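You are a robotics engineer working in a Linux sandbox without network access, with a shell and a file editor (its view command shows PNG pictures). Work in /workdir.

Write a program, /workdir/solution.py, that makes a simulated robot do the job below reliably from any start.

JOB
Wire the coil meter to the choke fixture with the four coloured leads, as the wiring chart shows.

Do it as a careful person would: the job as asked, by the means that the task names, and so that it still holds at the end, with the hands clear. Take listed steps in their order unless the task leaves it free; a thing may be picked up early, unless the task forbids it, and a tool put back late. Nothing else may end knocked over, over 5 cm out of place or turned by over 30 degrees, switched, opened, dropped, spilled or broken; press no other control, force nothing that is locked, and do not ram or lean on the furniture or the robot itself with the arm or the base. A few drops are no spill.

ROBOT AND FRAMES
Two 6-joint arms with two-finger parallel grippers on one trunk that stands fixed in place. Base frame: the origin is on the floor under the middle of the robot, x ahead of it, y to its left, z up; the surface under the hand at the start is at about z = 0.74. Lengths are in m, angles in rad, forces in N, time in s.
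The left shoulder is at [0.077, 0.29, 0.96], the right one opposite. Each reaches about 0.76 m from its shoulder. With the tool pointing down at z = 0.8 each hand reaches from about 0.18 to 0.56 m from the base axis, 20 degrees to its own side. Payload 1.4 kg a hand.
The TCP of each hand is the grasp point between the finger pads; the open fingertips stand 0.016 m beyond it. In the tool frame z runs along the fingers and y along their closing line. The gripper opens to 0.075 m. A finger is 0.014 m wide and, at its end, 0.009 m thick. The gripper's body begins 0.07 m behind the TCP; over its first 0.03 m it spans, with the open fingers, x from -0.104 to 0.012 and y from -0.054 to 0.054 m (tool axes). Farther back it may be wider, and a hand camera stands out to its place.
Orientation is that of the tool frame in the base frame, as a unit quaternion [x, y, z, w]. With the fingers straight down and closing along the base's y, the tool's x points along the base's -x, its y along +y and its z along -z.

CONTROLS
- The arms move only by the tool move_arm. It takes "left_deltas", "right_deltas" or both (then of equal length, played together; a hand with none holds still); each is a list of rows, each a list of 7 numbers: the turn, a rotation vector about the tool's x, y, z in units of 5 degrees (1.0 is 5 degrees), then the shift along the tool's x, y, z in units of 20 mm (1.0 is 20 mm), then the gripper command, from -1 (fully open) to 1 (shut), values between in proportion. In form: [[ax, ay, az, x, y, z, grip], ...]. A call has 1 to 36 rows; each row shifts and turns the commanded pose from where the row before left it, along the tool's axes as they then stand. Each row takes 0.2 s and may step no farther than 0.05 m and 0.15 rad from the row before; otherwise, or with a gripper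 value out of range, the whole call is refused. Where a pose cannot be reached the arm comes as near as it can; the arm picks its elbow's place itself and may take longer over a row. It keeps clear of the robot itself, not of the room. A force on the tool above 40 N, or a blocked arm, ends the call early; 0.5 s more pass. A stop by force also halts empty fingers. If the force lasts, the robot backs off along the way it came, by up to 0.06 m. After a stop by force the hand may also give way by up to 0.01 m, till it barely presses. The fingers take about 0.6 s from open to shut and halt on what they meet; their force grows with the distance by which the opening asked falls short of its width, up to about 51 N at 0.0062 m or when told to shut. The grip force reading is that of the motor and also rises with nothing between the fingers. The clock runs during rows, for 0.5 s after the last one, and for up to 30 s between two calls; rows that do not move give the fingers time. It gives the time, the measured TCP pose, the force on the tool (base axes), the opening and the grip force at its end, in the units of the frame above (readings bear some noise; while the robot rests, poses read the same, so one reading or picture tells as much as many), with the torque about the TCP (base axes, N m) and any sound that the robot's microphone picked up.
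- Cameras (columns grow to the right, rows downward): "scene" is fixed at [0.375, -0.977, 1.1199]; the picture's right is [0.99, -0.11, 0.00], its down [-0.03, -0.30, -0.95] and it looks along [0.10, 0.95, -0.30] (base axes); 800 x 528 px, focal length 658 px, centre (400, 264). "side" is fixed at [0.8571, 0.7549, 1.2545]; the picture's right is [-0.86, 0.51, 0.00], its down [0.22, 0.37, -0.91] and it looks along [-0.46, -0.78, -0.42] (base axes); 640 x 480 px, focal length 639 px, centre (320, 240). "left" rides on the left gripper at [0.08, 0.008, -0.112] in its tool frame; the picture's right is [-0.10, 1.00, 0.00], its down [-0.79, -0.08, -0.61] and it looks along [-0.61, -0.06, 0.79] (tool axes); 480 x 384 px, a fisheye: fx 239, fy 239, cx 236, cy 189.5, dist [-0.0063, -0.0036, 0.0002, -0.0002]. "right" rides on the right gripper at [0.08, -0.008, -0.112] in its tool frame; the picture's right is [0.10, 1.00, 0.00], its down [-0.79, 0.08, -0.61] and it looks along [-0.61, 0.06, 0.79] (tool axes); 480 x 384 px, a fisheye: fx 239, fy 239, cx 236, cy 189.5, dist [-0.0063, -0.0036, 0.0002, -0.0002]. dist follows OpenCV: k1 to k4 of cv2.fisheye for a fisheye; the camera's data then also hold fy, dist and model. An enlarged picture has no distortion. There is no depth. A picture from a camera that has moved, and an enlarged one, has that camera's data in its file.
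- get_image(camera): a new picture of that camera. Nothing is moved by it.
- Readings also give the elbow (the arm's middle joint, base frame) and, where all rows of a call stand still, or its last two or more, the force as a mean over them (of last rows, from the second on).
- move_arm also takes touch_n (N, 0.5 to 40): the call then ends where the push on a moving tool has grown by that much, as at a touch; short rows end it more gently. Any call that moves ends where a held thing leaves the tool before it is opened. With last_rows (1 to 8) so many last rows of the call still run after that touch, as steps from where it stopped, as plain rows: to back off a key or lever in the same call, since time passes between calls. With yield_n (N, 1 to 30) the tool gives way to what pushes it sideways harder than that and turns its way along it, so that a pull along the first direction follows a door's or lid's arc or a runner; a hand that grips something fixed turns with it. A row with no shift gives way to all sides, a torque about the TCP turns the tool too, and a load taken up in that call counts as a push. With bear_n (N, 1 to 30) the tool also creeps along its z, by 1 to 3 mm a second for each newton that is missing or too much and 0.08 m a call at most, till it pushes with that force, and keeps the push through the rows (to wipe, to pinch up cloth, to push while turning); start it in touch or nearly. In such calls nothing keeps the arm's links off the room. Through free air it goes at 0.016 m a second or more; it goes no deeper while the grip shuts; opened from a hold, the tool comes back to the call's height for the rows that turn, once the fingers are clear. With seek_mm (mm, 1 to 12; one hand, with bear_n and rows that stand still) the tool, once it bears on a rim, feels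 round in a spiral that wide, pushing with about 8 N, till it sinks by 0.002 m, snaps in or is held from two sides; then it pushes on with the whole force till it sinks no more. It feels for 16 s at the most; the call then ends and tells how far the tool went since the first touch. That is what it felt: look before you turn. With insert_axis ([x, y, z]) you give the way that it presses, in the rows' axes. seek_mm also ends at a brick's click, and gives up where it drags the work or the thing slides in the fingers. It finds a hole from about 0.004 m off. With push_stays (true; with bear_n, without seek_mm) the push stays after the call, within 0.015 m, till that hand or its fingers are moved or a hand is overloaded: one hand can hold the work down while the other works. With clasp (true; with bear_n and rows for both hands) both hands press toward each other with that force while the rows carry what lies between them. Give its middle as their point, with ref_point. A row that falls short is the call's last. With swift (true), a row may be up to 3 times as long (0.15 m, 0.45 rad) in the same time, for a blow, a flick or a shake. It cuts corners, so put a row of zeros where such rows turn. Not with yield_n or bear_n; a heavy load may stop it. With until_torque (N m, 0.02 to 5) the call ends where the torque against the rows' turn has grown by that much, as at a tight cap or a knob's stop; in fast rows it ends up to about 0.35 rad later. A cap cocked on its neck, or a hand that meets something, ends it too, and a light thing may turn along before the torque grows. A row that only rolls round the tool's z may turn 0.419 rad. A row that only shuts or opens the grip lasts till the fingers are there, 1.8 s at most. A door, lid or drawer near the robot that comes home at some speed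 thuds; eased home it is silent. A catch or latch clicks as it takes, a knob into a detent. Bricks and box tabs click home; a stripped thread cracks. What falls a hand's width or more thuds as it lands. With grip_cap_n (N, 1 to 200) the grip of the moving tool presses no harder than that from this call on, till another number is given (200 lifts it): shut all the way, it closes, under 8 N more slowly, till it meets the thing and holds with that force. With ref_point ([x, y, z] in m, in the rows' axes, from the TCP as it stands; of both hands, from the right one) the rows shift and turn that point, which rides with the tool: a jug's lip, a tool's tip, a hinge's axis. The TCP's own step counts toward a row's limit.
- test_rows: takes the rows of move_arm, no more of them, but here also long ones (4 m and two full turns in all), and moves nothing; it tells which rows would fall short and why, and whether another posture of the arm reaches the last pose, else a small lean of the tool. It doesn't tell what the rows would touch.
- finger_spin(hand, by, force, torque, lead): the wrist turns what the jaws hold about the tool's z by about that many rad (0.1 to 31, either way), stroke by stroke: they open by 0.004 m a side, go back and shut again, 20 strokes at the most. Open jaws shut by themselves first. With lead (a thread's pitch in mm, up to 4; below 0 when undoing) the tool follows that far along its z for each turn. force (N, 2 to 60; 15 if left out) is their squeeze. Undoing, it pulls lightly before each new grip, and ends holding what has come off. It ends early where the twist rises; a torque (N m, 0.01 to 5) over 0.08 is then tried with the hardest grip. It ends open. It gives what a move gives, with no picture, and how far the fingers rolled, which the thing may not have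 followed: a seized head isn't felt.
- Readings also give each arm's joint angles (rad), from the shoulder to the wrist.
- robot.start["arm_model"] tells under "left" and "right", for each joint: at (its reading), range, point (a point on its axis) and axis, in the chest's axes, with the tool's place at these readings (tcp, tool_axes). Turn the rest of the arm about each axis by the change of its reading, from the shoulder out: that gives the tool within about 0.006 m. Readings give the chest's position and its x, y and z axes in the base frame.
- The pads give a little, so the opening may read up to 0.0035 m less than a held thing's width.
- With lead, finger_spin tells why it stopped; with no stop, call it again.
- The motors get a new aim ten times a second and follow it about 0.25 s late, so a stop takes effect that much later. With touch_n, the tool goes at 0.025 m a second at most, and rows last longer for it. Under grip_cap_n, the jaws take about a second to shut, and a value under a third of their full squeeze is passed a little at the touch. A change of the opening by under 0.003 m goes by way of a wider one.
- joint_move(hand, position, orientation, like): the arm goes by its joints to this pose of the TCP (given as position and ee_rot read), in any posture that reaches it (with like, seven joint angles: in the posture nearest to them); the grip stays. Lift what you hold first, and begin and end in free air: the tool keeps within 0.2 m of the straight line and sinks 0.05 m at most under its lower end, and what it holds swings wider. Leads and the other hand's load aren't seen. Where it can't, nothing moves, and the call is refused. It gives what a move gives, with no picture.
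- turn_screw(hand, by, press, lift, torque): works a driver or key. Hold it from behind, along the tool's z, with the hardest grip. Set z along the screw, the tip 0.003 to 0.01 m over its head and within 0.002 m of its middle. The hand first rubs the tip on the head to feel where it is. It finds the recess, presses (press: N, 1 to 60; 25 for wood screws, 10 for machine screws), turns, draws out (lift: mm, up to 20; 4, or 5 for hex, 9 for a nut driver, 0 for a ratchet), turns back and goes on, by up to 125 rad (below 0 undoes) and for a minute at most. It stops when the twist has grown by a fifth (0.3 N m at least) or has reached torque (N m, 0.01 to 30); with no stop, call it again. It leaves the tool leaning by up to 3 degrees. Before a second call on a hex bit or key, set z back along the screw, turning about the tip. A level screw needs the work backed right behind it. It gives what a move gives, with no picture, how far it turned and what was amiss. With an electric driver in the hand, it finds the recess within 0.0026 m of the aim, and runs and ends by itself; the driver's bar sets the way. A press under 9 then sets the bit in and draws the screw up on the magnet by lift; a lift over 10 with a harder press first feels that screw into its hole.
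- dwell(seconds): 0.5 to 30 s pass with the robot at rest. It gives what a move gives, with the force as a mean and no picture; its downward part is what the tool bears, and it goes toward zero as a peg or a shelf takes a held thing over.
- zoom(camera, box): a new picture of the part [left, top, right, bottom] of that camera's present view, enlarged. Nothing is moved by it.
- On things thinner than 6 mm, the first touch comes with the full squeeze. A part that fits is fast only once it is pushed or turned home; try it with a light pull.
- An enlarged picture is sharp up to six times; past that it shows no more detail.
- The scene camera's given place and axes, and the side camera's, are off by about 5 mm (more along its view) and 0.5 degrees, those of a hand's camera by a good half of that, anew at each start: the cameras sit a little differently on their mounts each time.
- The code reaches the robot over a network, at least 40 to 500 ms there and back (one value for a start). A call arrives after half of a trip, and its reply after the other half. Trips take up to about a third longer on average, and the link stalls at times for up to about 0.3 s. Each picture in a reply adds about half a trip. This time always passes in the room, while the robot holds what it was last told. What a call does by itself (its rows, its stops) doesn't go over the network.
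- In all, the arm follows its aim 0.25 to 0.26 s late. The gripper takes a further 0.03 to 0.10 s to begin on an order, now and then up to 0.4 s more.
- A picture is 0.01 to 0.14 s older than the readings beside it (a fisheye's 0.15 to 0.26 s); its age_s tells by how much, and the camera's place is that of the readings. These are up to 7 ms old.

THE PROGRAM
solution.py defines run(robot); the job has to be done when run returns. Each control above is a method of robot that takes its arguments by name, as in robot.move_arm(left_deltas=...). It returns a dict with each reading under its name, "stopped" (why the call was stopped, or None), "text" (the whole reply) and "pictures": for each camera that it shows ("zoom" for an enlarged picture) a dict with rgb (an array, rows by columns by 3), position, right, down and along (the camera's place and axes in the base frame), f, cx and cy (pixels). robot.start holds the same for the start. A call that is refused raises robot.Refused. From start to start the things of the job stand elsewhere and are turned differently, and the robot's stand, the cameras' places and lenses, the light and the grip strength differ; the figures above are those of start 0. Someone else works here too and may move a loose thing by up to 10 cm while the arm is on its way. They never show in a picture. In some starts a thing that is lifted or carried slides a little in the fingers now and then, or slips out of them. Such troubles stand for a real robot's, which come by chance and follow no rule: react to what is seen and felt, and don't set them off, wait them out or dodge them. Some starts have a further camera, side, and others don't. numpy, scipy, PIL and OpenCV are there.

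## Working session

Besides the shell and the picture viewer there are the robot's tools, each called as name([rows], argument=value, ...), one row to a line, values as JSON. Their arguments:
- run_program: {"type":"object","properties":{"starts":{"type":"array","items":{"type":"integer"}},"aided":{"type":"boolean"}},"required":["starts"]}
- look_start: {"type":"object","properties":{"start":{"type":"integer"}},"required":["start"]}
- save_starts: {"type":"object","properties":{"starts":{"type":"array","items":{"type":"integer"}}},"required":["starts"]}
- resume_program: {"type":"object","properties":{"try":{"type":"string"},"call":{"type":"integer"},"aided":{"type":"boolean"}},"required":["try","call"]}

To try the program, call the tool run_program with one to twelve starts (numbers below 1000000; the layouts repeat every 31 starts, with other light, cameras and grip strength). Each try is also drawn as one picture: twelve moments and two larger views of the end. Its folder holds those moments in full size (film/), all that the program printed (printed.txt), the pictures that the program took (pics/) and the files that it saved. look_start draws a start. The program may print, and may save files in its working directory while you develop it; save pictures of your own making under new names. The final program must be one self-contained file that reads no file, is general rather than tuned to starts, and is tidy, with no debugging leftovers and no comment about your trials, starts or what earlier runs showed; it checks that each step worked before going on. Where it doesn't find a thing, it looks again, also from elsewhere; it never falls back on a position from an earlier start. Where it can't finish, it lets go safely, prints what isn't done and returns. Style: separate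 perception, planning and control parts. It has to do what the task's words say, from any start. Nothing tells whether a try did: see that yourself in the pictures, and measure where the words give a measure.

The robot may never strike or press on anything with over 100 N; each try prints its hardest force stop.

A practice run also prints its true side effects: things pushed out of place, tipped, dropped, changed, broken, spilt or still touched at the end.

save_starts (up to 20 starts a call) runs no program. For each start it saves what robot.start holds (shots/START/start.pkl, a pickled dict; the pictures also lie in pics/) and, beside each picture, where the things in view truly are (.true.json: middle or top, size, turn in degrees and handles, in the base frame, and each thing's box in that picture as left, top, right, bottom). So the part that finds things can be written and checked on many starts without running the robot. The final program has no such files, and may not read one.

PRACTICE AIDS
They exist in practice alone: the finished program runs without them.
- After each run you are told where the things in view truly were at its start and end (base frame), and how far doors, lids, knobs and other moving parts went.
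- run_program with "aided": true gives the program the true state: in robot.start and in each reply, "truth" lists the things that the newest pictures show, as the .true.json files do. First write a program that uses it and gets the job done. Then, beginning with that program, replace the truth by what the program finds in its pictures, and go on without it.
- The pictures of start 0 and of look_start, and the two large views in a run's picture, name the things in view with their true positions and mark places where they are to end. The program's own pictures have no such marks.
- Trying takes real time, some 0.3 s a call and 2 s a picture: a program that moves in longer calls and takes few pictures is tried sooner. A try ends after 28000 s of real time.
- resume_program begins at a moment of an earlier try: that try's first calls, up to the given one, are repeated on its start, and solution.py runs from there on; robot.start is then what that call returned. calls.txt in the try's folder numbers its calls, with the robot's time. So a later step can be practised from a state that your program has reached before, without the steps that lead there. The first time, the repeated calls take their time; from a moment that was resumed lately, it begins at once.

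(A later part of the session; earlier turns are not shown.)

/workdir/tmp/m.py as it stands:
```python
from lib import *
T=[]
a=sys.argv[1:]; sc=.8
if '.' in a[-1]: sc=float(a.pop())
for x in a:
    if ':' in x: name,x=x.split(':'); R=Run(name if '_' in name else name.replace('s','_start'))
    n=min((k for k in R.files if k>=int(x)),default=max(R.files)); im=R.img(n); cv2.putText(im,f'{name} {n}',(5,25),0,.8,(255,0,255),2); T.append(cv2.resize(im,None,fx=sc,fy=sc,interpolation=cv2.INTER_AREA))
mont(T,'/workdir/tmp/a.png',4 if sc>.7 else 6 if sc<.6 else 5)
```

View /workdir/tmp/a.png

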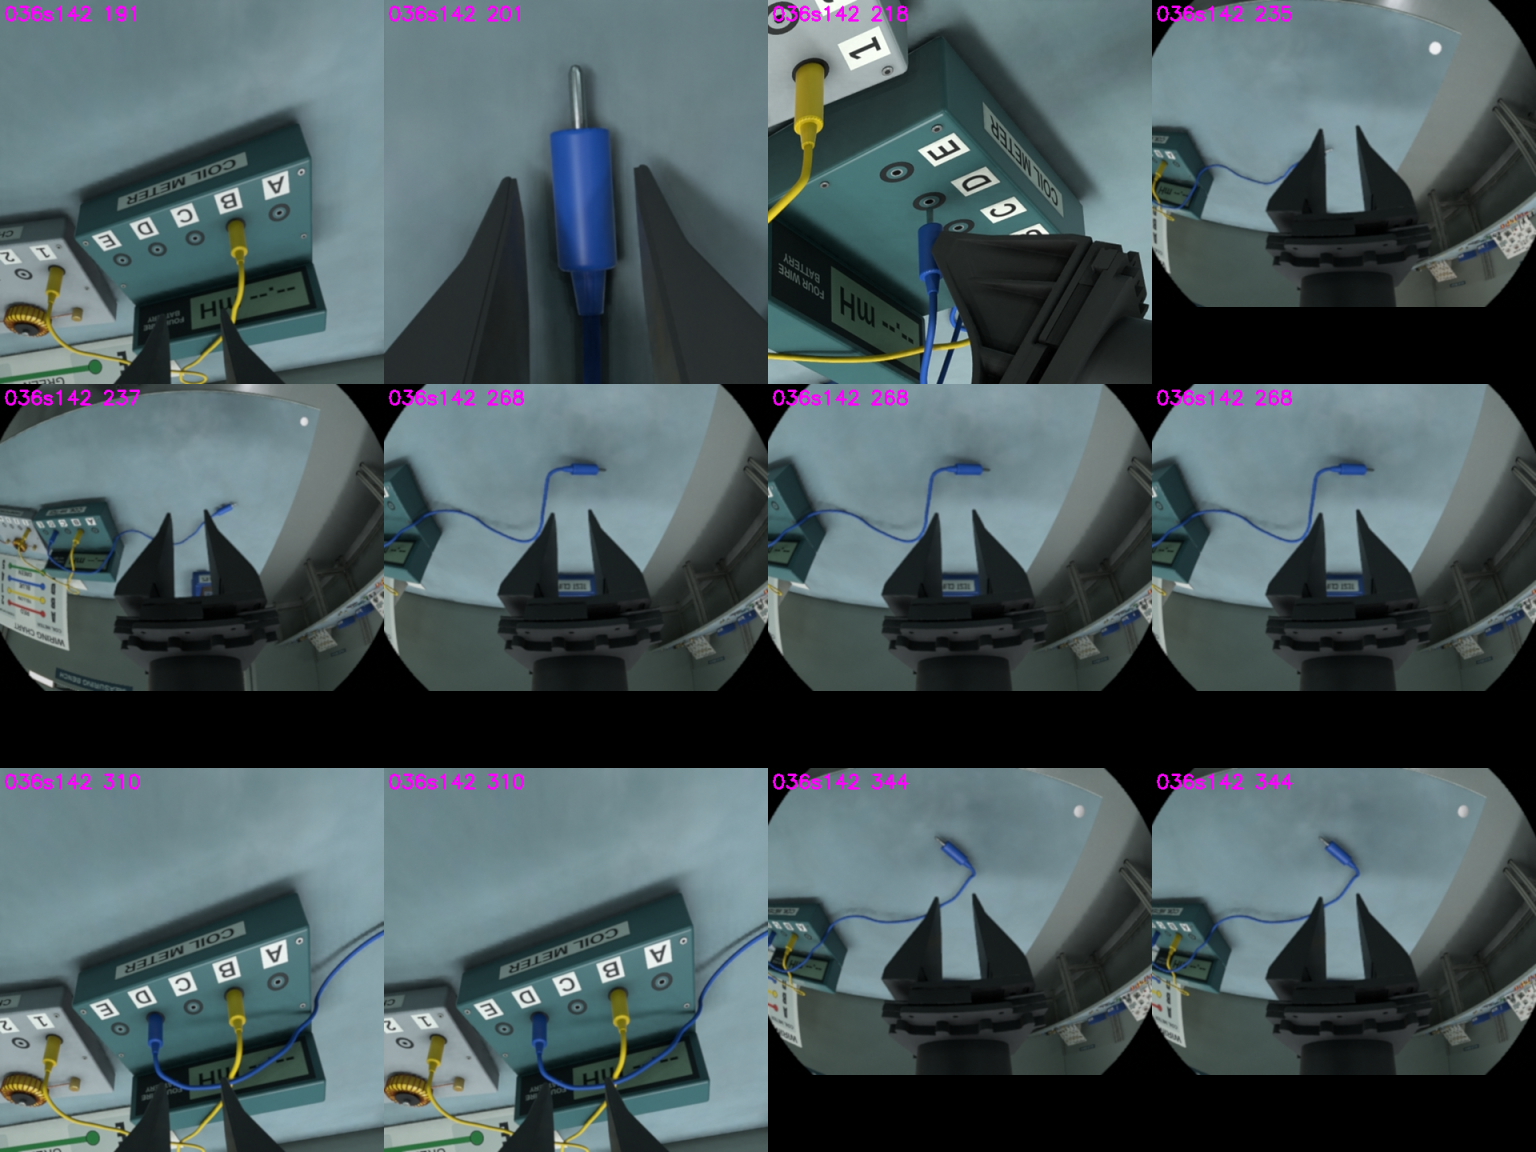

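```bash
cd /workdir; for r in "244 262" "322 333" "396 407" "470 481" "785 800"; do set -- $r; awk -v a=$1 -v b=$2 '{n=substr($1,2)+0; if(n>=a && n<=b) print}' runs/036_start142/log.txt | grep -E " (play|SNAG|take|PICK|stand) " | cut -c1-150; echo; done; grep -E "play left" runs/036_start142/log.txt | awk '{n=substr($1,2)+0; if(n>195 && n<244) print}' | cut -c1-130
```

```text
#244 445s play left 3 [0.465 0.384 0.761] strain 8.2 F (0.700 -1.000 2.9) w 0.030 
#245 445s take True 0.012 0.911 0.542 3.2 [0.460 0.390 0.749] 2.4 (([0.454 0.029 0.800] -129.0 1) ([0.443 0.399 0.747] 29.0 90))
#246 447s play left 2 [0.464 0.384 0.762] strain 1.914 F (-1.100 0.200 -0.500) w 0.011 
#247 448s play left 5 [0.469 0.384 0.831] strain 0.808 F (0.600 0.000 -1.000) w 0.011 
#248 450s play left 5 [0.472 0.383 0.902] strain 1.231 F (-1.300 0.100 -0.300) w 0.011 
#249 452s play left 5 [0.488 0.318 0.904] strain 2.8 F (-1.000 1.500 0.200) w 0.011 
#250 454s play left 5 [0.495 0.251 0.902] strain 3.4 F (-1.000 0.200 -0.300) w 0.011 
#251 456s play left 5 [0.493 0.177 0.901] strain 2.9 F (2.0 -1.300 1.000) w 0.011 
#252 457s play left 5 [0.479 0.104 0.901] strain 3.9 F (-1.000 1.700 -1.200) w 0.011 
#253 459s play left 5 [0.459 0.045 0.899] strain 3.1 F (-0.300 1.200 0.200) w 0.011 
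#254 461s play left 5 [0.435 -0.015 0.903] strain 3.7 F (2.8 -2.4 0.700) w 0.011 
#255 463s play left 5 [0.399 -0.071 0.904] strain 15.7 F (-2.2 7.2 -2.8) w 0.011 
#256 465s play left 6 [0.408 -0.101 0.876] strain 43.6 F (3.7 3.0 -0.800) w 0.011 
#256 465s SNAG 43.6 [0.408 -0.101 0.876]
#257 467s play left 7 [0.387 -0.083 0.908] strain 32.9 F (3.3 2.6 -0.100) w 0.011 
#258 469s play left 6 [0.426 -0.028 0.901] strain 3.0 F (1.600 -1.400 -0.300) w 0.011 
#259 471s play left 6 [0.464 0.058 0.898] strain 2.1 F (0.900 -0.500 0.600) w 0.011 
#260 473s play left 6 [0.486 0.147 0.900] strain 4.0 F (0.900 -1.300 0.100) w 0.011 
#261 475s play left 6 [0.494 0.235 0.900] strain 2.2 F (0.400 -0.500 -0.100) w 0.011 
#262 477s play left 6 [0.485 0.332 0.903] strain 1.855 F (1.100 -0.300 -1.200) w 0.011 

#322 586s play left 5 [0.401 0.402 0.877] strain 4.7 F (0.300 -0.100 -0.300) w 0.011 
#323 588s play left 5 [0.434 0.374 0.901] strain 2.4 F (-0.900 -0.300 -0.400) w 0.011 
#324 590s play left 5 [0.464 0.310 0.899] strain 1.339 F (-3.4 -0.300 0.200) w 0.011 
#325 591s play left 5 [0.481 0.238 0.898] strain 0.993 F (-0.500 1.200 1.000) w 0.011 
#326 593s play left 5 [0.484 0.176 0.898] strain 1.627 F (-1.200 1.100 -1.100) w 0.011 
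#327 595s play left 5 [0.478 0.111 0.898] strain 2.2 F (-1.400 1.400 -0.500) w 0.011 
#328 597s play left 5 [0.463 0.045 0.900] strain 1.057 F (-1.500 1.200 0.000) w 0.011 
#329 598s play left 5 [0.434 -0.019 0.901] strain 3.0 F (-0.700 2.2 -0.400) w 0.011 
#330 600s play left 5 [0.399 -0.076 0.901] strain 9.1 F (-1.700 4.2 -2.2) w 0.011 
#331 602s play left 6 [0.407 -0.102 0.869] strain 44.6 F (2.7 5.2 -0.300) w 0.011 
#331 602s SNAG 44.6 [0.407 -0.102 0.869]
#332 604s play left 7 [0.384 -0.083 0.901] strain 32.2 F (-1.900 9.2 -2.4) w 0.011 
#333 606s play left 6 [0.424 -0.034 0.898] strain 6.2 F (-1.300 0.300 -1.400) w 0.011 

#396 719s play left 5 [0.357 0.344 0.816] strain 2.6 F (-1.300 0.300 -0.300) w 0.010 
#397 721s play left 5 [0.375 0.349 0.886] strain 3.2 F (-0.700 0.100 -0.300) w 0.010 
#398 723s play left 6 [0.413 0.303 0.898] strain 1.422 F (-2.6 -0.600 -0.500) w 0.010 
#399 725s play left 5 [0.439 0.244 0.895] strain 1.531 F (-3.7 0.800 -0.800) w 0.010 
#400 726s play left 5 [0.453 0.174 0.895] strain 2.6 F (-0.700 0.200 -0.400) w 0.010 
#401 728s play left 5 [0.456 0.113 0.895] strain 2.1 F (-5.0 2.5 -2.7) w 0.010 
#402 730s play left 5 [0.447 0.048 0.897] strain 2.0 F (0.900 1.200 0.300) w 0.010 
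#403 732s play left 5 [0.429 -0.017 0.900] strain 2.8 F (3.2 -1.500 -0.100) w 0.010 
#404 733s play left 5 [0.397 -0.075 0.904] strain 8.1 F (-0.100 3.1 -1.300) w 0.011 
#405 736s play left 6 [0.406 -0.111 0.876] strain 34.3 F (1.600 6.4 -0.700) w 0.011 
#405 736s SNAG 34.3 [0.406 -0.111 0.876]
#406 738s play left 6 [0.382 -0.089 0.904] strain 26.1 F (-2.2 8.4 -2.5) w 0.011 
#407 740s play left 6 [0.419 -0.032 0.897] strain 4.2 F (1.100 -1.100 0.600) w 0.011 

#470 852s play left 5 [0.417 0.365 0.822] strain 4.6 F (0.100 -1.100 -0.800) w 0.011 
#471 854s play left 5 [0.418 0.364 0.892] strain 4.6 F (-0.500 0.900 -0.800) w 0.011 
#472 856s play left 5 [0.447 0.316 0.902] strain 1.833 F (2.5 0.500 0.100) w 0.011 
#473 857s play left 5 [0.469 0.242 0.899] strain 1.830 F (-1.400 0.000 -1.100) w 0.011 
#474 859s play left 5 [0.477 0.178 0.899] strain 1.513 F (-1.600 0.400 -0.500) w 0.011 
#475 861s play left 5 [0.472 0.110 0.899] strain 2.7 F (-1.600 2.0 -1.400) w 0.011 
#476 863s play left 5 [0.457 0.040 0.899] strain 2.0 F (-4.8 4.2 -2.0) w 0.011 
#477 865s play left 5 [0.430 -0.026 0.902] strain 3.9 F (-1.900 2.6 -1.600) w 0.011 
#478 866s play left 5 [0.395 -0.081 0.902] strain 15.4 F (-0.900 3.7 -1.700) w 0.011 
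#479 868s play left 6 [0.415 -0.113 0.867] strain 38.2 F (2.6 4.0 -0.100) w 0.011 
#479 868s SNAG 38.2 [0.415 -0.113 0.867]
#480 871s play left 7 [0.386 -0.088 0.904] strain 24.7 F (2.2 1.600 0.200) w 0.011 
#481 873s play left 6 [0.428 -0.026 0.898] strain 6.4 F (2.4 -2.2 0.600) w 0.011 

#785 1414s take True 0.159 0.219 0.030 0.420 [0.495 0.258 0.745] 0.891 (([0.454 0.029 0.800] 25.0 1) ([0.479 0.265 0.747] 77.0 90))
#786 1416s play left 2 [0.495 0.258 0.756] strain 1.268 F (1.100 0.700 1.100) w 0.011 
#787 1418s play left 5 [0.492 0.257 0.812] strain 5.2 F (0.100 0.300 -0.500) w 0.011 
#788 1420s play left 5 [0.491 0.258 0.882] strain 9.3 F (-0.600 -0.200 -1.700) w 0.011 
#789 1422s play left 5 [0.497 0.207 0.904] strain 1.468 F (-2.4 0.500 -0.700) w 0.011 
#790 1423s play left 5 [0.493 0.141 0.902] strain 2.4 F (-0.900 1.200 -1.300) w 0.011 
#791 1425s play left 4 [0.482 0.088 0.900] strain 3.4 F (1.200 -0.900 0.400) w 0.011 
#792 1427s play left 5 [0.459 0.020 0.902] strain 2.1 F (-1.900 1.600 -1.200) w 0.011 
#793 1429s play left 5 [0.424 -0.044 0.898] strain 7.3 F (0.000 -0.700 -0.300) w 0.011 
#794 1430s play left 5 [0.391 -0.093 0.903] strain 3.3 F (-0.600 1.200 -0.500) w 0.011 
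#795 1433s play left 7 [0.409 -0.150 0.869] strain 6.1 F (1.700 -2.4 0.400) w 0.011 
#796 1435s play left 6 [0.443 -0.197 0.835] strain 5.3 F (0.900 0.100 -0.100) w 0.011 
#797 1438s play right 14 [0.286 -0.447 1.000] strain 1.387 F (-0.100 -0.600 -0.200) w 0.075 
#799 1438s stand blue fixture tip [-1.7 6.6 27.1] lean [-29.2 0.6] held [2.9 -0.4 -2.9] 29.8 (([0.453 0.029 0.800] 25.0 1) ([0.443 -0.191 0.823] 104.0
#800 1442s play left 6 [0.441 -0.201 0.817] strain 2.1 F (-0.700 0.000 0.100) w 0.011 

#196 360s play left 11 [0.336 0.362 0.795] strain 1.454 F (2.2 1.900 -0.700) w 0.024 
#198 362s play left 4 [0.334 0.359 0.773] strain 0.679 F (-0.700 0.200 -0.300) w 0.024 
#200 365s play left 5 [0.334 0.359 0.764] strain 9.9 F (-0.200 -0.100 6.5) w 0.024 
#202 366s play left 2 [0.333 0.358 0.764] strain 2.6 F (0.300 1.500 -0.400) w 0.010 
#203 368s play left 5 [0.349 0.364 0.830] strain 4.0 F (-0.400 0.600 -0.800) w 0.010 
#204 370s play left 5 [0.366 0.371 0.902] strain 1.917 F (2.6 1.200 -0.900) w 0.010 
#205 372s play left 6 [0.408 0.317 0.888] strain 2.6 F (-1.700 -0.100 -0.300) w 0.010 
#206 374s play left 6 [0.443 0.246 0.885] strain 3.3 F (2.1 0.900 0.500) w 0.010 
#207 376s play left 6 [0.460 0.173 0.892] strain 4.1 F (1.000 -0.100 0.100) w 0.010 
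#208 378s play left 5 [0.464 0.109 0.902] strain 3.8 F (0.900 -0.600 0.900) w 0.010 
#209 380s play left 5 [0.454 0.041 0.916] strain 6.3 F (0.400 -1.200 -0.300) w 0.010 
#210 382s play left 7 [0.452 0.022 0.859] strain 1.656 F (0.400 -0.300 0.900) w 0.010 
#214 390s play left 6 [0.446 0.023 0.837] strain 0.879 F (0.400 0.000 -0.700) w 0.010 
#217 394s play left 7 [0.446 0.024 0.826] strain 1.340 F (0.100 -0.200 0.200) w 0.010 
#220 401s play left 20 [0.446 0.024 0.814] strain 0.427 F (-0.100 0.900 1.400) w 0.010 
#223 404s play left 1 [0.446 0.024 0.814] strain 0.599 F (0.400 0.100 0.400) w 0.026 
#224 407s play left 13 [0.452 0.023 0.821] strain 7.7 F (-2.0 1.300 0.300) w 0.026 
#226 410s play left 3 [0.459 0.024 0.819] strain 1.290 F (1.300 -1.700 0.000) w 0.026 
#228 412s play left 1 [0.460 0.024 0.819] strain 1.733 F (-1.100 0.100 0.400) w 0.011 
#229 418s play left 27 [0.460 0.024 0.813] strain 0.979 F (-2.8 0.200 3.3) w 0.011 (heard: snap)
#230 420s play left 1 [0.460 0.025 0.812] strain 1.075 F (-2.2 -0.400 0.700) w 0.026 
#232 422s play left 5 [0.434 0.031 0.825] strain 8.4 F (1.200 -1.200 0.700) w 0.026 
#234 431s play left 17 [0.333 0.416 0.845] strain 1.858 F (0.700 0.600 0.900) w 0.026 
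#236 434s play left 7 [0.320 0.325 0.935] strain 2.1 F (-0.100 -0.300 -1.700) w 0.026 
#239 439s play left 14 [0.467 0.384 0.800] strain 2.5 F (-2.4 -0.300 0.500) w 0.030 
#241 441s play left 6 [0.462 0.384 0.771] strain 3.7 F (1.600 0.800 -0.900) w 0.030 
#243 443s play left 4 [0.465 0.384 0.761] strain 4.4 F (-0.700 0.500 0.800) w 0.030 
```

```bash
cd /workdir; cat src/p70_cell.py
```

```text
# ======================================================================
# Control: looking and getting about
# ======================================================================

class CannotFinish(Exception):
    """Something that the job needs was not found, or cannot be brought about."""


class Cell:
    """What is known about the bench, and the moves and looks that keep it up to date."""

    def __init__(self, robot):
        self.robot = robot
        self.estimate = Estimate()
        self.hands = [Hand(robot, side, self.estimate) for side in ("left", "right")]
        self.hands[0].partner, self.hands[1].partner = self.hands[::-1]
        self.unparked = set(self.hands)
        self.wiring = self.bench = None
        self.lying = {colour: [] for colour in COLOURS}
        self.cables = {colour: np.zeros((0, 3)) for colour in COLOURS}
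        self.standing, self.caught, self.disturbed = {}, {}, {}

    def socket(self, colour, kind, box=None):
        return (box or self.estimate.box(kind)).apply(socket_place(self.wiring[colour][kind]))

    def mate(self, colour, kind):
        """Where the other end of a lead is plugged in, if it is."""
        other = next(other for other in KINDS if other is not kind)
        return self.socket(colour, other) if (colour, other) in self.standing else None

    def room(self, colour=None, kind=None):
        """The obstacles, less the cable of a lead in work and its plug on a box."""
        return Room({kind: self.estimate.box(kind) for kind in self.estimate.found},
                    [upright_plug(self.socket(*end), 0, 0) for end in self.standing if end != (colour, kind)],
                    [track.pose for tracks in self.lying.values() for track in tracks],
                    np.vstack([points for other, points in self.cables.items() if other != colour]))

    def box_near(self, point):
        return min(KINDS, key=lambda kind: np.linalg.norm(self.estimate.box(kind).p - point))

    def hands_near(self, point):
        return sorted(self.hands, key=lambda hand: np.linalg.norm(hand.chain.points[0] - point))

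    def way(self, hand, goal, *onward, height=0.03):
        """A hand's path over all that is in the way to a pose, and on through others."""
        far = np.linalg.norm((goal.p - hand.pose.p)[:2]) > 0.16
        path = hand.route(self.room(), hand.pose, goal, max(hand.opening, hand.width),
                          BENCH + max(height, 0.15 * far))
        return path + [q for a, b in itertools.pairwise([goal, *onward]) for q in hand.line(a, b)]

    def make_way(self, hand):
        for other in self.unparked - {hand}:
            self.park(other)
        self.unparked.add(hand)

    def cross(self, hand, goal):
        self.unparked.add(hand)
        if hand.follow(self.way(hand, goal), clear=True):
            return True
        if "other arm" in hand.reply["text"]:
            hand.glide(hand.pose.shifted([0, 0.06 * hand.sign, 0.03]))
        return hand.follow(self.way(hand, goal), clear=True)

    def travel(self, hand, goal):
        """Bring an empty hand to a pose, with the other hand parked."""
        self.make_way(hand)
        return self.cross(hand, goal)

    def carry(self, hand, goal, *onward, height=0.03):
        self.make_way(hand)
        return hand.carry(self.way(hand, goal, *onward, height=height))

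    def park(self, hand):
        shoulder = hand.chain.points[0]
        outward = hand.sign * np.radians(50)
        place = shoulder * [1, 1, 0] + 0.26 * bearing(outward) + (BENCH + 0.25) * UP
        self.cross(hand, Pose(place, tool_axes(outward, 0.15)))
        self.unparked.discard(hand)

    def go_to_see(self, hand, target, distance, **wishes):
        pose = hand.viewpoint(self.room(), np.array(target), distance, **wishes)
        note("go_to_see", hand.side, target, pose and pose.p)  # DEV
        return pose is not None and self.travel(hand, pose)

    def take_in(self, hand, kind, sighting):
        """Learn from a sighting of a box; gives that box's pose as seen, or None."""
        if sighting is None or sighting.met < 100:
            note("no sighting", kind.name, sighting and sighting.met)  # DEV
            return None
        seen = hand.pose.inverse() @ sighting.pose
        if not self.estimate.observe(hand.side, hand.chain, hand.reading, kind,
                                     sighting._replace(pose=seen)):
            return None
        return hand.pose @ seen

    def measure(self, hand, kind):
        """Measure a box from where a hand is; if it is not where expected, search the view."""
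        def closely(guess):
            view = hand.look(guess.p, 0.25)
            return self.take_in(hand, kind, measure_box(view, kind, guess, 0.04)) is not None

        if kind in self.estimate.found and closely(self.estimate.box(kind)):
            return True
        rough = find_box(hand.look(), kind)
        return rough is not None and closely(rough.pose)

    def locate_box(self, kind, hands):
        """Look for a box, where it was last seen first and then all over the bench."""
        places = [self.estimate.box(kind).p] if kind in self.estimate.found else []
        places += [(x, y, kind.top) for x in (0.45, 0.55, 0.35) for y in (0, 0.2, -0.2)]
        for place, hand in itertools.product(places, hands):
            if self.go_to_see(hand, place, 0.28, tilts=(25, 35, 15)) and self.measure(hand, kind):
                return
        raise CannotFinish(f"the {kind.name} was not found")

    def view_of_box(self, hand, kind, point, span, by_labels):
        """A close view round a point, and a box's pose as that view shows it (or None)."""
        view, box = hand.look(point, span), self.estimate.box(kind)
        sighting = (measure_box(view, kind, box, 0.03) if by_labels
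                    else fit_box(view, kind, align_box(view, kind, box, 0.01)))
        box = self.take_in(hand, kind, sighting)
        return view.placed(hand.pose @ hand.mount), box

    def hold_down(self, hand, kind):
        """Press a box onto the bench with shut fingers; gives the place where the hand rests."""
        def steadying():
            return steadying_pose(hand, self.room(), self.estimate.box(kind), hand.partner.pose)

        tool = steadying()
        if tool and self.cross(hand, tool.shifted(0.08 * UP)) and self.measure(hand, kind):
            tool, hand.opening = steadying() or tool, 0
            hand.glide(tool.shifted(0.015 * UP))
            hand.touch_down(tool)
            hand.press(hand.pose.apply([0, 0, FINGERTIP]), [(0, STEADYING_FORCE)])
            note("HOLD", hand.side, tool.p, hand.pose.p, hand.force, hands_apart(tool, hand.partner.pose))  # DEV
        else:
            self.park(hand)
        return hand.pose.p

    def push_box(self, kind, home, skip):
        """Give a box one push towards where it stood, passing over some of the best; False if no hand can."""
        box, room = self.estimate.box(kind), self.room()
        pushes = box_pushes(box, home)[skip:]
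        for (point, direction, length), hand in itertools.product(pushes, self.hands_near(box.p)):
            tool = pushing_pose(hand, room, point, direction)
            if tool:
                note("PUSH", hand.side, box.local(point), direction, length)  # DEV
                hand.opening = 0
                if self.travel(hand, tool.shifted(0.05 * UP)) and hand.glide(tool):
                    hand.shove(point, direction, length + 0.01)
                hand.opening = PASSING_OPENING
                self.locate_box(kind, [hand])
                return True
        return False

    def put_back(self):
        """Push back the boxes that freeing a lead has moved much, for as long as that helps."""
        for kind, home in self.disturbed.items():
            failures = 0
            for most in (0.85, *[0.65] * 5):
                amiss = misplacement(self.estimate.box(kind), home)
                note("PUT", kind.name, amiss, box_middle(self.estimate.box(kind)) - box_middle(home), np.degrees(self.estimate.box(kind).gap(home)[1]))  # DEV
                if amiss < most or failures == 2 or not self.push_box(kind, home, 4 * failures):
                    break
                failures += misplacement(self.estimate.box(kind), home) > amiss - 0.03

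    def locate_camera(self, hand):
        place = locate_camera(hand.look(hand.pose.p, 0.16).placed(hand.mount), hand.width)
        note("camera", hand.side, hand.mount.p * 1e3, place is not None and place * 1e3)  # DEV
        if place is not None:
            hand.mount.p = place
        return place is not None

    def chart_views(self):
        """Pictures that may show the chart: from the fixed cameras, then from the hands."""
        def with_closer(camera, view):
            yield view
            extent = chart_extent(view)
            if extent is not None:
                yield View(enlarged(self.robot, camera, view, *extent)).placed(view.pose)

        for camera in ("scene", "side"):
            if camera in self.robot.start["pictures"]:
                yield from with_closer(camera, View(self.robot.start["pictures"][camera]))
        behind = self.estimate.box(FIXTURE).p * [0, 1, 0] + [self.estimate.box(METER).p[0] + 0.27, 0, 0]
        for aside, distance in itertools.product((-0.08, 0.12, -0.28, 0.32), (0.48, 0.56)):
            target = behind + [0, aside, BENCH + 0.12]
            hand = self.hands_near(target)[0]
            if self.go_to_see(hand, target, distance, tilts=(52, 45, 60)):
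                yield from with_closer(hand.side, hand.look())

    def loose_count(self, colour):
        return sum((colour, kind) not in self.standing for kind in KINDS)

    def remember(self, colour, tracks):
        """Put plugs just seen in the place of those known before."""
        others = [old for old in self.lying[colour]
                  if all(np.linalg.norm(old.pose.p - new.pose.p) > 0.02 for new in tracks)]
        self.lying[colour] = (tracks + others)[:self.loose_count(colour)]

    def forget(self, colour, track):
        self.lying[colour] = [other for other in self.lying[colour]
                              if np.linalg.norm(other.pose.p - track.pose.p) > 0.01]

    def plug_places(self, view, colour):
        """Where a wide view may show loose plugs of a lead."""
        room, eye = self.room(), view.pose.p
        plugged = [self.socket(*end) + up * UP for end in self.standing if end[0] == colour
                   for up in (0.005, 0.02, 0.035)]
        places = [room.resting_place(eye, ray) for ray in thick_spots(view, colour)
                  if all(np.linalg.norm(np.cross(ray, point - eye)) > 0.011 for point in plugged)]
        return [place for place in places if place is not None]

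    def plugs_in(self, view, colour):
        """The loose plugs of a lead that a wide view shows plainly."""
        return distinct(plug_near(view, colour, place, 0.002, 0.02, 0.8) for place in self.plug_places(view, colour))

    def notice_leads(self, view):
        """Bring what is known of all loose plugs and cables up to date with a wide view."""
        for colour in COLOURS:
            old = self.cables[colour]
            self.cables[colour] = np.vstack([old[~view.shows(view.project(old))], cable_points(view, colour)])
            found = self.plugs_in(view, colour) if self.loose_count(colour) else []
            self.remember(colour, found)
            note("noticed", colour, [(t.pose.p, heading(t.pose.R[:, 2]) * 57.3) for t in found]) if found else 0  # DEV

    def caught_at(self, colour, hand):
        """Where a lead runs under or onto a box, nearest to its outer front corner; None if it lies free."""
        plugs, room = [track.pose.p for track in self.lying[colour]], self.room()
        runs = cable_runs(self.cables[colour], plugs) if len(plugs) == 2 else []
        gaps = [room.distances(run + 0.01 * UP, room.boxes) for run in runs]
        ends = [run[gap.argmin()] for run, gap in zip(runs, gaps)]
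        if runs and min(map(np.min, gaps)) < (0.01 if len(runs) == 2 else -0.005):
            corner = self.estimate.box(self.box_near(ends[0])).apply([BOX_FRONT, hand.sign * BOX_HALF, 0])
            return min(ends, key=lambda end: np.linalg.norm(end - corner))
        return None

    def side_places(self):
        """Where to look for leads: beside and between the boxes, nearer and farther."""
        middle = np.mean([self.estimate.box(kind).p for kind in KINDS], axis=0) * [1, 1, 0]
        return [middle + [x, y, BENCH] for x in (-0.08, -0.17, 0.03) for y in (0.38, -0.38, 0)]

    def locate_plugs(self, colour):
        """The loose plugs of a lead, looked for where last seen first and then all over."""
        known, found = [track.pose.p for track in self.lying[colour]], []
        around = sorted(self.side_places(), key=lambda place: sum(np.linalg.norm(place - p) for p in known))
        for count, place in enumerate(known + around, -len(known)):
            if len(found) >= self.loose_count(colour) or (found and count >= 2):
                break
            distance = 0.22 if count < 0 else 0.33
            hand = next((h for h in self.hands_near(place) if self.go_to_see(h, place, distance)), None)
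            if hand:
                view = hand.look()
                self.notice_leads(view)
                found = self.measure_plugs(hand, colour, self.plug_places(view, colour), found)
                self.remember(colour, found)
        return found

    def measure_plugs(self, hand, colour, places, tracks):
        """Some plugs, and those that closer pictures show at some places or right beside them."""
        def beside_first():
            return [track.pose.apply([0, aside, 0]) for track in tracks[:1] for aside in (-0.016, 0.016)]

        view = None
        for place in places[:4]:
            if len(tracks) < self.loose_count(colour):
                if view is None or not view.shows(view.project(place), 70):
                    view = hand.look(place, 0.15)
                tracks = distinct([*tracks, plug_near(view, colour, place, 0.003, 0.12, 0.8)
                                   or plug_near(view, colour, place, 0.02, 0.6, 0.65)])
        for place in beside_first() if view and len(tracks) < self.loose_count(colour) else ():
            tracks = distinct([*tracks, plug_near(view, colour, place, 0.003, 0.12, 0.65)])
        return tracks[:self.loose_count(colour)]

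    def inspect(self, kind):
        """Look at the plugs on a box, from several sides if need be, and note how each sits."""
        gaps = {colour: np.inf for colour in COLOURS if (colour, kind) in self.standing}
        for swing, hand in itertools.product((0, 0.45, -0.45), self.hands_near(self.estimate.box(kind).p)):
            middle = self.estimate.box(kind).p + 0.012 * UP
            doubtful = [colour for colour, gap in gaps.items() if gap > SEATED_GAP]
            if doubtful and self.go_to_see(hand, middle, 0.3, tilts=(42, 35, 50), swing=swing):
                view, box = self.view_of_box(hand, kind, middle, 0.23, True)
                if box is None:
                    self.measure(hand, kind)
                for colour in doubtful if box else ():
                    gap = standing_gap(view, colour, self.socket(colour, kind, box))
                    note("CHECK", colour, kind.name, gap and gap * 1e3, truth(colour))  # DEV
                    if gap is not None:
                        gaps[colour] = min(gaps[colour], gap)
        for colour, gap in gaps.items():
            self.standing[colour, kind] = gap
            if np.isinf(gap):
                del self.standing[colour, kind]

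    def survey(self):
        """Find the boxes, calibrate both hands on them, read the chart and find the leads."""
        for hand, kind in zip(self.hands, KINDS):
            self.locate_camera(hand)
            self.measure(hand, kind)
        for kind in KINDS:
            if kind not in self.estimate.found:
                self.locate_box(kind, self.hands)
        mat = [self.estimate.box(kind).p[None] for kind in KINDS]
        for hand, place, kinds in zip(self.hands, self.side_places(), (KINDS[::-1], KINDS)):
            for kind in kinds:
                if self.go_to_see(hand, self.estimate.box(kind).p, 0.24, tilts=(30, 40, 20)):
                    self.measure(hand, kind)
            farther = place + [0.14, -0.06 * hand.sign, 0]
            for target, distance, tilts in ((place, 0.34, (10, 20, 30)), (farther, 0.4, (28, 35, 20))):
                if self.go_to_see(hand, target, distance, tilts=tilts):
                    view = hand.look()
                    self.notice_leads(view)
                    mat.append(mat_points(view))
            for colour in COLOURS:
                point = self.caught_at(colour, hand)
                if point is not None and self.hands_near(self.lying[colour][0].pose.p)[0] is hand:
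                    self.caught[colour] = point
        low, high = np.percentile(np.vstack(mat), [1, 99], axis=0)
        self.bench = Bench(low[0] + 0.005, low[1] + SIDE_MARGIN, high[1] - SIDE_MARGIN)
        note("caught", self.caught, np.array(self.bench) - self.estimate.box(METER).p[[0, 1, 1]])  # DEV
        self.wiring = next(filter(None, map(read_chart, self.chart_views())), None)
        if self.wiring is None:
            raise CannotFinish("the wiring chart could not be read")
        note("wiring", {c: [k.sockets[i] for k, i in e.items()] for c, e in self.wiring.items()})  # DEV
```

```bash
cd /workdir; for r in "625 668" "800 846"; do set -- $r; awk -v a=$1 -v b=$2 '{n=substr($1,2)+0; if(n>=a && n<=b) print}' runs/036_start133/log.txt | grep -E " (play|SNAG|home|PICK|stand|DONE|CHECK) " | sed 's/(stops so far: 2)//' | cut -c1-200; echo; done; cd tmp; python m.py 036s133:645 655 661 666 670 790 796 820 826 832 838 844 0.8
```

```text
#625 1038s stand blue meter tip [-3.1 0.2 38.3] lean [-37.8 -0.2] held [1.6 0.2 -3.9] 40.6 (([0.467 -0.024 0.846] -36.0 42) ([0.343 0.036 0.749] -120.0 79))
#626 1041s play left 7 [0.462 -0.034 0.829] strain 2.6 F (0.000 -0.700 0.400) w 0.011 
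#628 1041s stand blue meter tip [0.4 0.6 15.0] lean [-37.0 0.0] held [1.7 0.3 -4.1] 40.7 (([0.470 -0.024 0.823] -35.0 41) ([0.343 0.036 0.749] -120.0 79))
#629 1045s play left 6 [0.461 -0.033 0.817] strain 1.322 F (-0.500 0.400 0.200) w 0.011 
#631 1045s stand blue meter tip [0.5 -0.3 2.4] lean [-35.2 -0.3] held [0.9 0.6 -4.8] 37.8 (([0.468 -0.025 0.811] -36.0 42) ([0.343 0.036 0.749] -120.0 79))
#632 1048s play left 8 [0.461 -0.033 0.810] strain 19.9 F (-1.200 1.600 2.5) w 0.011 
#633 1050s play left 1 [0.460 -0.033 0.810] strain 19.8 F (-1.100 2.0 3.3) w 0.012 
#634 1052s play left 7 [0.441 -0.026 0.812] strain 43.8 F (3.5 -1.900 0.100) w 0.012 
#635 1053s play left 1 [0.440 -0.026 0.812] strain 43.2 F (3.9 -1.600 1.700) w 0.011 
#636 1055s play left 4 [0.441 -0.027 0.813] strain 2.9 F (0.200 1.500 -1.600) w 0.011 
#638 1055s stand blue meter tip [-0.3 0.9 -3.7] lean [-2.9 -0.1] held [-2.2 0.7 -7.3] 2.9 (([0.454 -0.020 0.811] -21.0 3) ([0.343 0.037 0.748] -120.0 80))
#639 1060s play left 19 [0.442 -0.026 0.808] strain 1.089 F (-1.300 1.900 1.300) w 0.011 
#641 1060s stand blue meter tip [-0.2 0.8 -8.6] lean [-3.5 0.1] held [-2.8 0.5 -7.3] 3.8 (([0.454 -0.020 0.806] -20.0 4) ([0.343 0.037 0.748] -120.0 80))
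#642 1063s play left 1 [0.442 -0.026 0.807] strain 1.001 F (-2.0 0.200 0.900) w 0.026 
#642 1063s home blue meter 4.0 [11.1 0.6 8.6] (([0.454 -0.020 0.806] -20.0 4) ([0.343 0.037 0.748] -120.0 80))
#643 1066s play left 13 [0.440 -0.024 0.822] strain 10.7 F (-4.1 2.0 3.2) w 0.026 
#644 1066s home blue meter 8.1 [10.0 0.0 -5.9] (([0.456 -0.023 0.806] -8.0 11) ([0.344 0.037 0.748] -120.0 80))
#645 1068s play left 4 [0.445 -0.024 0.818] strain 7.6 F (-2.9 1.600 4.9) w 0.026 
#646 1068s home blue meter 8.2 [7.8 2.4 -0.1] (([0.456 -0.023 0.806] -7.0 12) ([0.344 0.037 0.748] -121.0 81))
#647 1070s play left 3 [0.446 -0.024 0.816] strain 7.3 F (-3.8 1.000 3.7) w 0.026 
#648 1070s home blue meter 8.2 [6.9 3.0 1.7] (([0.457 -0.023 0.806] -7.0 13) ([0.344 0.037 0.748] -121.0 81))
#649 1072s play left 3 [0.447 -0.025 0.817] strain 6.5 F (-6.3 3.3 2.5) w 0.026 
#650 1072s home blue meter 8.5 [6.0 3.0 1.4] (([0.457 -0.023 0.806] -7.0 13) ([0.344 0.037 0.748] -121.0 81))
#651 1074s play left 2 [0.451 -0.029 0.819] strain 1.340 F (-4.5 3.9 0.300) w 0.025 
#652 1074s home blue meter 8.4 [0.580 0.514 1.211] (([0.457 -0.023 0.806] -5.0 14) ([0.344 0.037 0.748] -121.0 81))
#653 1076s play left 1 [0.453 -0.030 0.819] strain 2.4 F (-5.4 3.1 1.000) w 0.012 
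#654 1083s play left 29 [0.454 -0.031 0.817] strain 6.9 F (-6.3 4.6 3.7) w 0.012 
#655 1084s play left 1 [0.465 -0.038 0.817] strain 16.1 F (-3.0 0.500 2.7) w 0.026 
#656 1084s home blue meter 9.3 [-14.4 -5.0 8.4] (([0.457 -0.022 0.807] 16.0 11) ([0.344 0.037 0.748] -128.0 82))
#657 1086s play left 3 [0.464 -0.039 0.818] strain 16.4 F (-4.0 4.0 -0.400) w 0.026 
#658 1086s home blue meter 9.3 [-14.1 -5.0 7.5] (([0.457 -0.022 0.807] 18.0 11) ([0.344 0.037 0.748] -128.0 82))
#659 1087s play left 2 [0.463 -0.040 0.818] strain 16.2 F (-1.900 2.2 -0.300) w 0.026 
#660 1087s home blue meter 9.2 [-14.0 -5.0 7.3] (([0.457 -0.022 0.807] 20.0 11) ([0.344 0.037 0.748] -128.0 82))
#661 1089s play left 2 [0.463 -0.040 0.818] strain 16.2 F (-1.500 1.800 -1.300) w 0.026 
#662 1089s home blue meter 8.7 [-13.9 -4.9 7.2] (([0.456 -0.022 0.807] 21.0 10) ([0.344 0.037 0.748] -128.0 82))
#663 1091s play left 2 [0.463 -0.040 0.818] strain 16.4 F (-2.6 2.7 -1.100) w 0.026 
#664 1091s home blue meter 9.2 [-14.1 -5.0 6.6] (([0.456 -0.022 0.807] 22.0 10) ([0.344 0.037 0.748] -128.0 82))
#665 1093s play left 2 [0.464 -0.040 0.819] strain 16.1 F (-3.2 1.700 -0.600) w 0.026 
#667 1095s play left 5 [0.456 -0.042 0.837] strain 29.0 F (1.400 -0.600 -0.800) w 0.026 
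#667 1095s DONE blue meter 9.3 (([0.456 -0.022 0.807] 22.0 10) ([0.344 0.037 0.748] -128.0 82))
#668 1099s play right 16 [0.228 -0.496 0.992] strain 3.8 F (0.100 0.200 -0.200) w 0.075 

#800 1350s play left 8 [0.196 0.510 1.013] strain 39.6 F (0.700 0.000 1.300) w 0.026 
#801 1354s play right 13 [0.302 -0.165 0.920] strain 4.0 F (2.0 0.500 -0.200) w 0.075 
#802 1354s CHECK yellow fixture None (([0.371 -0.026 0.747] 150.0 90) ([0.384 -0.078 0.750] 32.0 70))
#803 1358s play right 13 [0.226 -0.497 0.992] strain 3.5 F (-0.800 0.900 -0.900) w 0.075 
#804 1364s play left 25 [0.234 -0.200 0.966] strain 157.1 F (0.000 1.000 -0.200) w 0.026 
#805 1366s play left 7 [0.347 -0.094 0.926] strain 26.5 F (-0.200 -1.300 0.700) w 0.026 
#806 1371s play left 23 [0.284 0.573 1.083] strain 113.8 F (-0.600 -0.100 -1.100) w 0.026 
#807 1373s play left 7 [0.207 0.496 1.005] strain 25.3 F (0.600 0.500 0.400) w 0.026 
#808 1378s play right 21 [0.415 -0.045 0.832] strain 4.6 F (-0.400 0.100 1.400) w 0.026 
#809 1378s home blue meter 4.0 [30.1 -0.6 -20.5] (([0.452 -0.021 0.807] 29.0 3) ([0.398 -0.218 0.786] 165.0 2))
#810 1382s play right 12 [0.445 -0.038 0.825] strain 5.3 F (-3.2 -1.500 1.800) w 0.026 
#811 1382s home blue meter 10.0 [3.5 0.3 -5.2] (([0.459 -0.020 0.806] 31.0 15) ([0.398 -0.218 0.786] 165.0 2))
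#812 1384s play right 2 [0.449 -0.037 0.821] strain 0.773 F (-2.9 -2.6 2.5) w 0.026 
#813 1384s home blue meter 10.1 [0.993 0.590 -0.107] (([0.459 -0.020 0.806] 33.0 17) ([0.398 -0.218 0.786] 165.0 2))
#814 1386s play right 1 [0.450 -0.036 0.820] strain 0.859 F (-2.4 -1.300 0.600) w 0.010 
#815 1392s play right 27 [0.450 -0.036 0.819] strain 8.5 F (-3.3 -1.500 6.2) w 0.010 
#816 1393s play right 1 [0.450 -0.033 0.814] strain 4.2 F (-3.1 -0.400 2.4) w 0.026 
#817 1393s home blue meter 10.2 [1.7 3.3 6.1] (([0.460 -0.019 0.806] 38.0 19) ([0.398 -0.218 0.786] 165.0 2))
#818 1395s play right 3 [0.449 -0.035 0.816] strain 4.6 F (-1.800 -0.900 0.900) w 0.026 
#819 1395s home blue meter 10.2 [2.0 2.3 4.7] (([0.460 -0.019 0.806] 38.0 18) ([0.398 -0.218 0.786] 165.0 2))
#820 1397s play right 2 [0.448 -0.036 0.818] strain 2.9 F (-1.200 -0.700 0.000) w 0.026 
#821 1397s home blue meter 9.9 [2.4 0.4 1.9] (([0.459 -0.019 0.806] 39.0 17) ([0.398 -0.218 0.786] 165.0 2))
#822 1398s play right 1 [0.449 -0.038 0.818] strain 1.871 F (-1.200 -0.400 0.000) w 0.010 
#823 1405s play right 31 [0.448 -0.037 0.817] strain 8.4 F (-1.900 -0.600 5.0) w 0.010 
#824 1406s play right 1 [0.448 -0.037 0.813] strain 4.5 F (-1.800 0.100 1.500) w 0.026 
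#825 1406s home blue meter 9.1 [4.5 0.2 5.6] (([0.459 -0.020 0.806] 44.0 15) ([0.398 -0.218 0.786] 165.0 1))
#826 1408s play right 3 [0.448 -0.036 0.817] strain 3.6 F (-1.100 -0.400 -0.500) w 0.026 
#827 1408s home blue meter 9.3 [3.8 0.4 2.6] (([0.459 -0.020 0.806] 44.0 15) ([0.398 -0.218 0.786] 165.0 1))
#828 1410s play right 1 [0.448 -0.037 0.817] strain 1.139 F (-2.3 -0.200 -0.100) w 0.011 
#829 1418s play right 37 [0.448 -0.037 0.816] strain 8.3 F (-3.6 -1.800 3.3) w 0.011 
#830 1419s play right 37 [0.448 -0.037 0.816] strain 8.3 F (-3.6 -1.900 2.6) w 0.011 
#831 1420s play right 1 [0.446 -0.035 0.815] strain 7.2 F (-2.7 2.2 2.5) w 0.026 
#832 1420s home blue meter 8.9 [5.4 1.5 3.1] (([0.458 -0.020 0.806] 48.0 12) ([0.398 -0.218 0.786] 165.0 1))
#833 1422s play right 3 [0.448 -0.036 0.819] strain 2.9 F (-2.2 0.700 0.200) w 0.026 
#834 1422s home blue meter 9.0 [3.6 0.4 -0.0] (([0.458 -0.020 0.806] 50.0 13) ([0.398 -0.218 0.786] 165.0 1))
#835 1424s play right 5 [0.424 -0.042 0.835] strain 10.3 F (2.0 1.600 0.300) w 0.026 
#835 1424s DONE blue meter 9.0 (([0.458 -0.020 0.806] 50.0 13) ([0.398 -0.218 0.786] 165.0 1))
#836 1429s play right 20 [0.228 -0.497 0.993] strain 3.9 F (-0.400 1.100 0.300) w 0.026 
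#837 1432s play left 11 [0.282 0.214 0.951] strain 73.5 F (0.200 0.500 0.300) w 0.026 
#838 1434s play left 6 [0.301 0.295 0.937] strain 11.2 F (-0.100 -0.600 0.200) w 0.026 
#841 1438s play left 11 [0.252 0.553 1.009] strain 60.9 F (1.400 0.300 0.800) w 0.026 
#842 1440s play left 5 [0.221 0.500 0.999] strain 10.2 F (1.500 1.700 0.400) w 0.026 
#843 1442s play right 8 [0.298 -0.464 0.938] strain 2.5 F (-0.800 0.000 0.500) w 0.026 
#846 1442s PICK yellow left [0.364 -0.036 0.745] 59.5 -32   None (([0.370 -0.026 0.747] 151.0 90) ([0.387 -0.077 0.750] 17.0 70))
```

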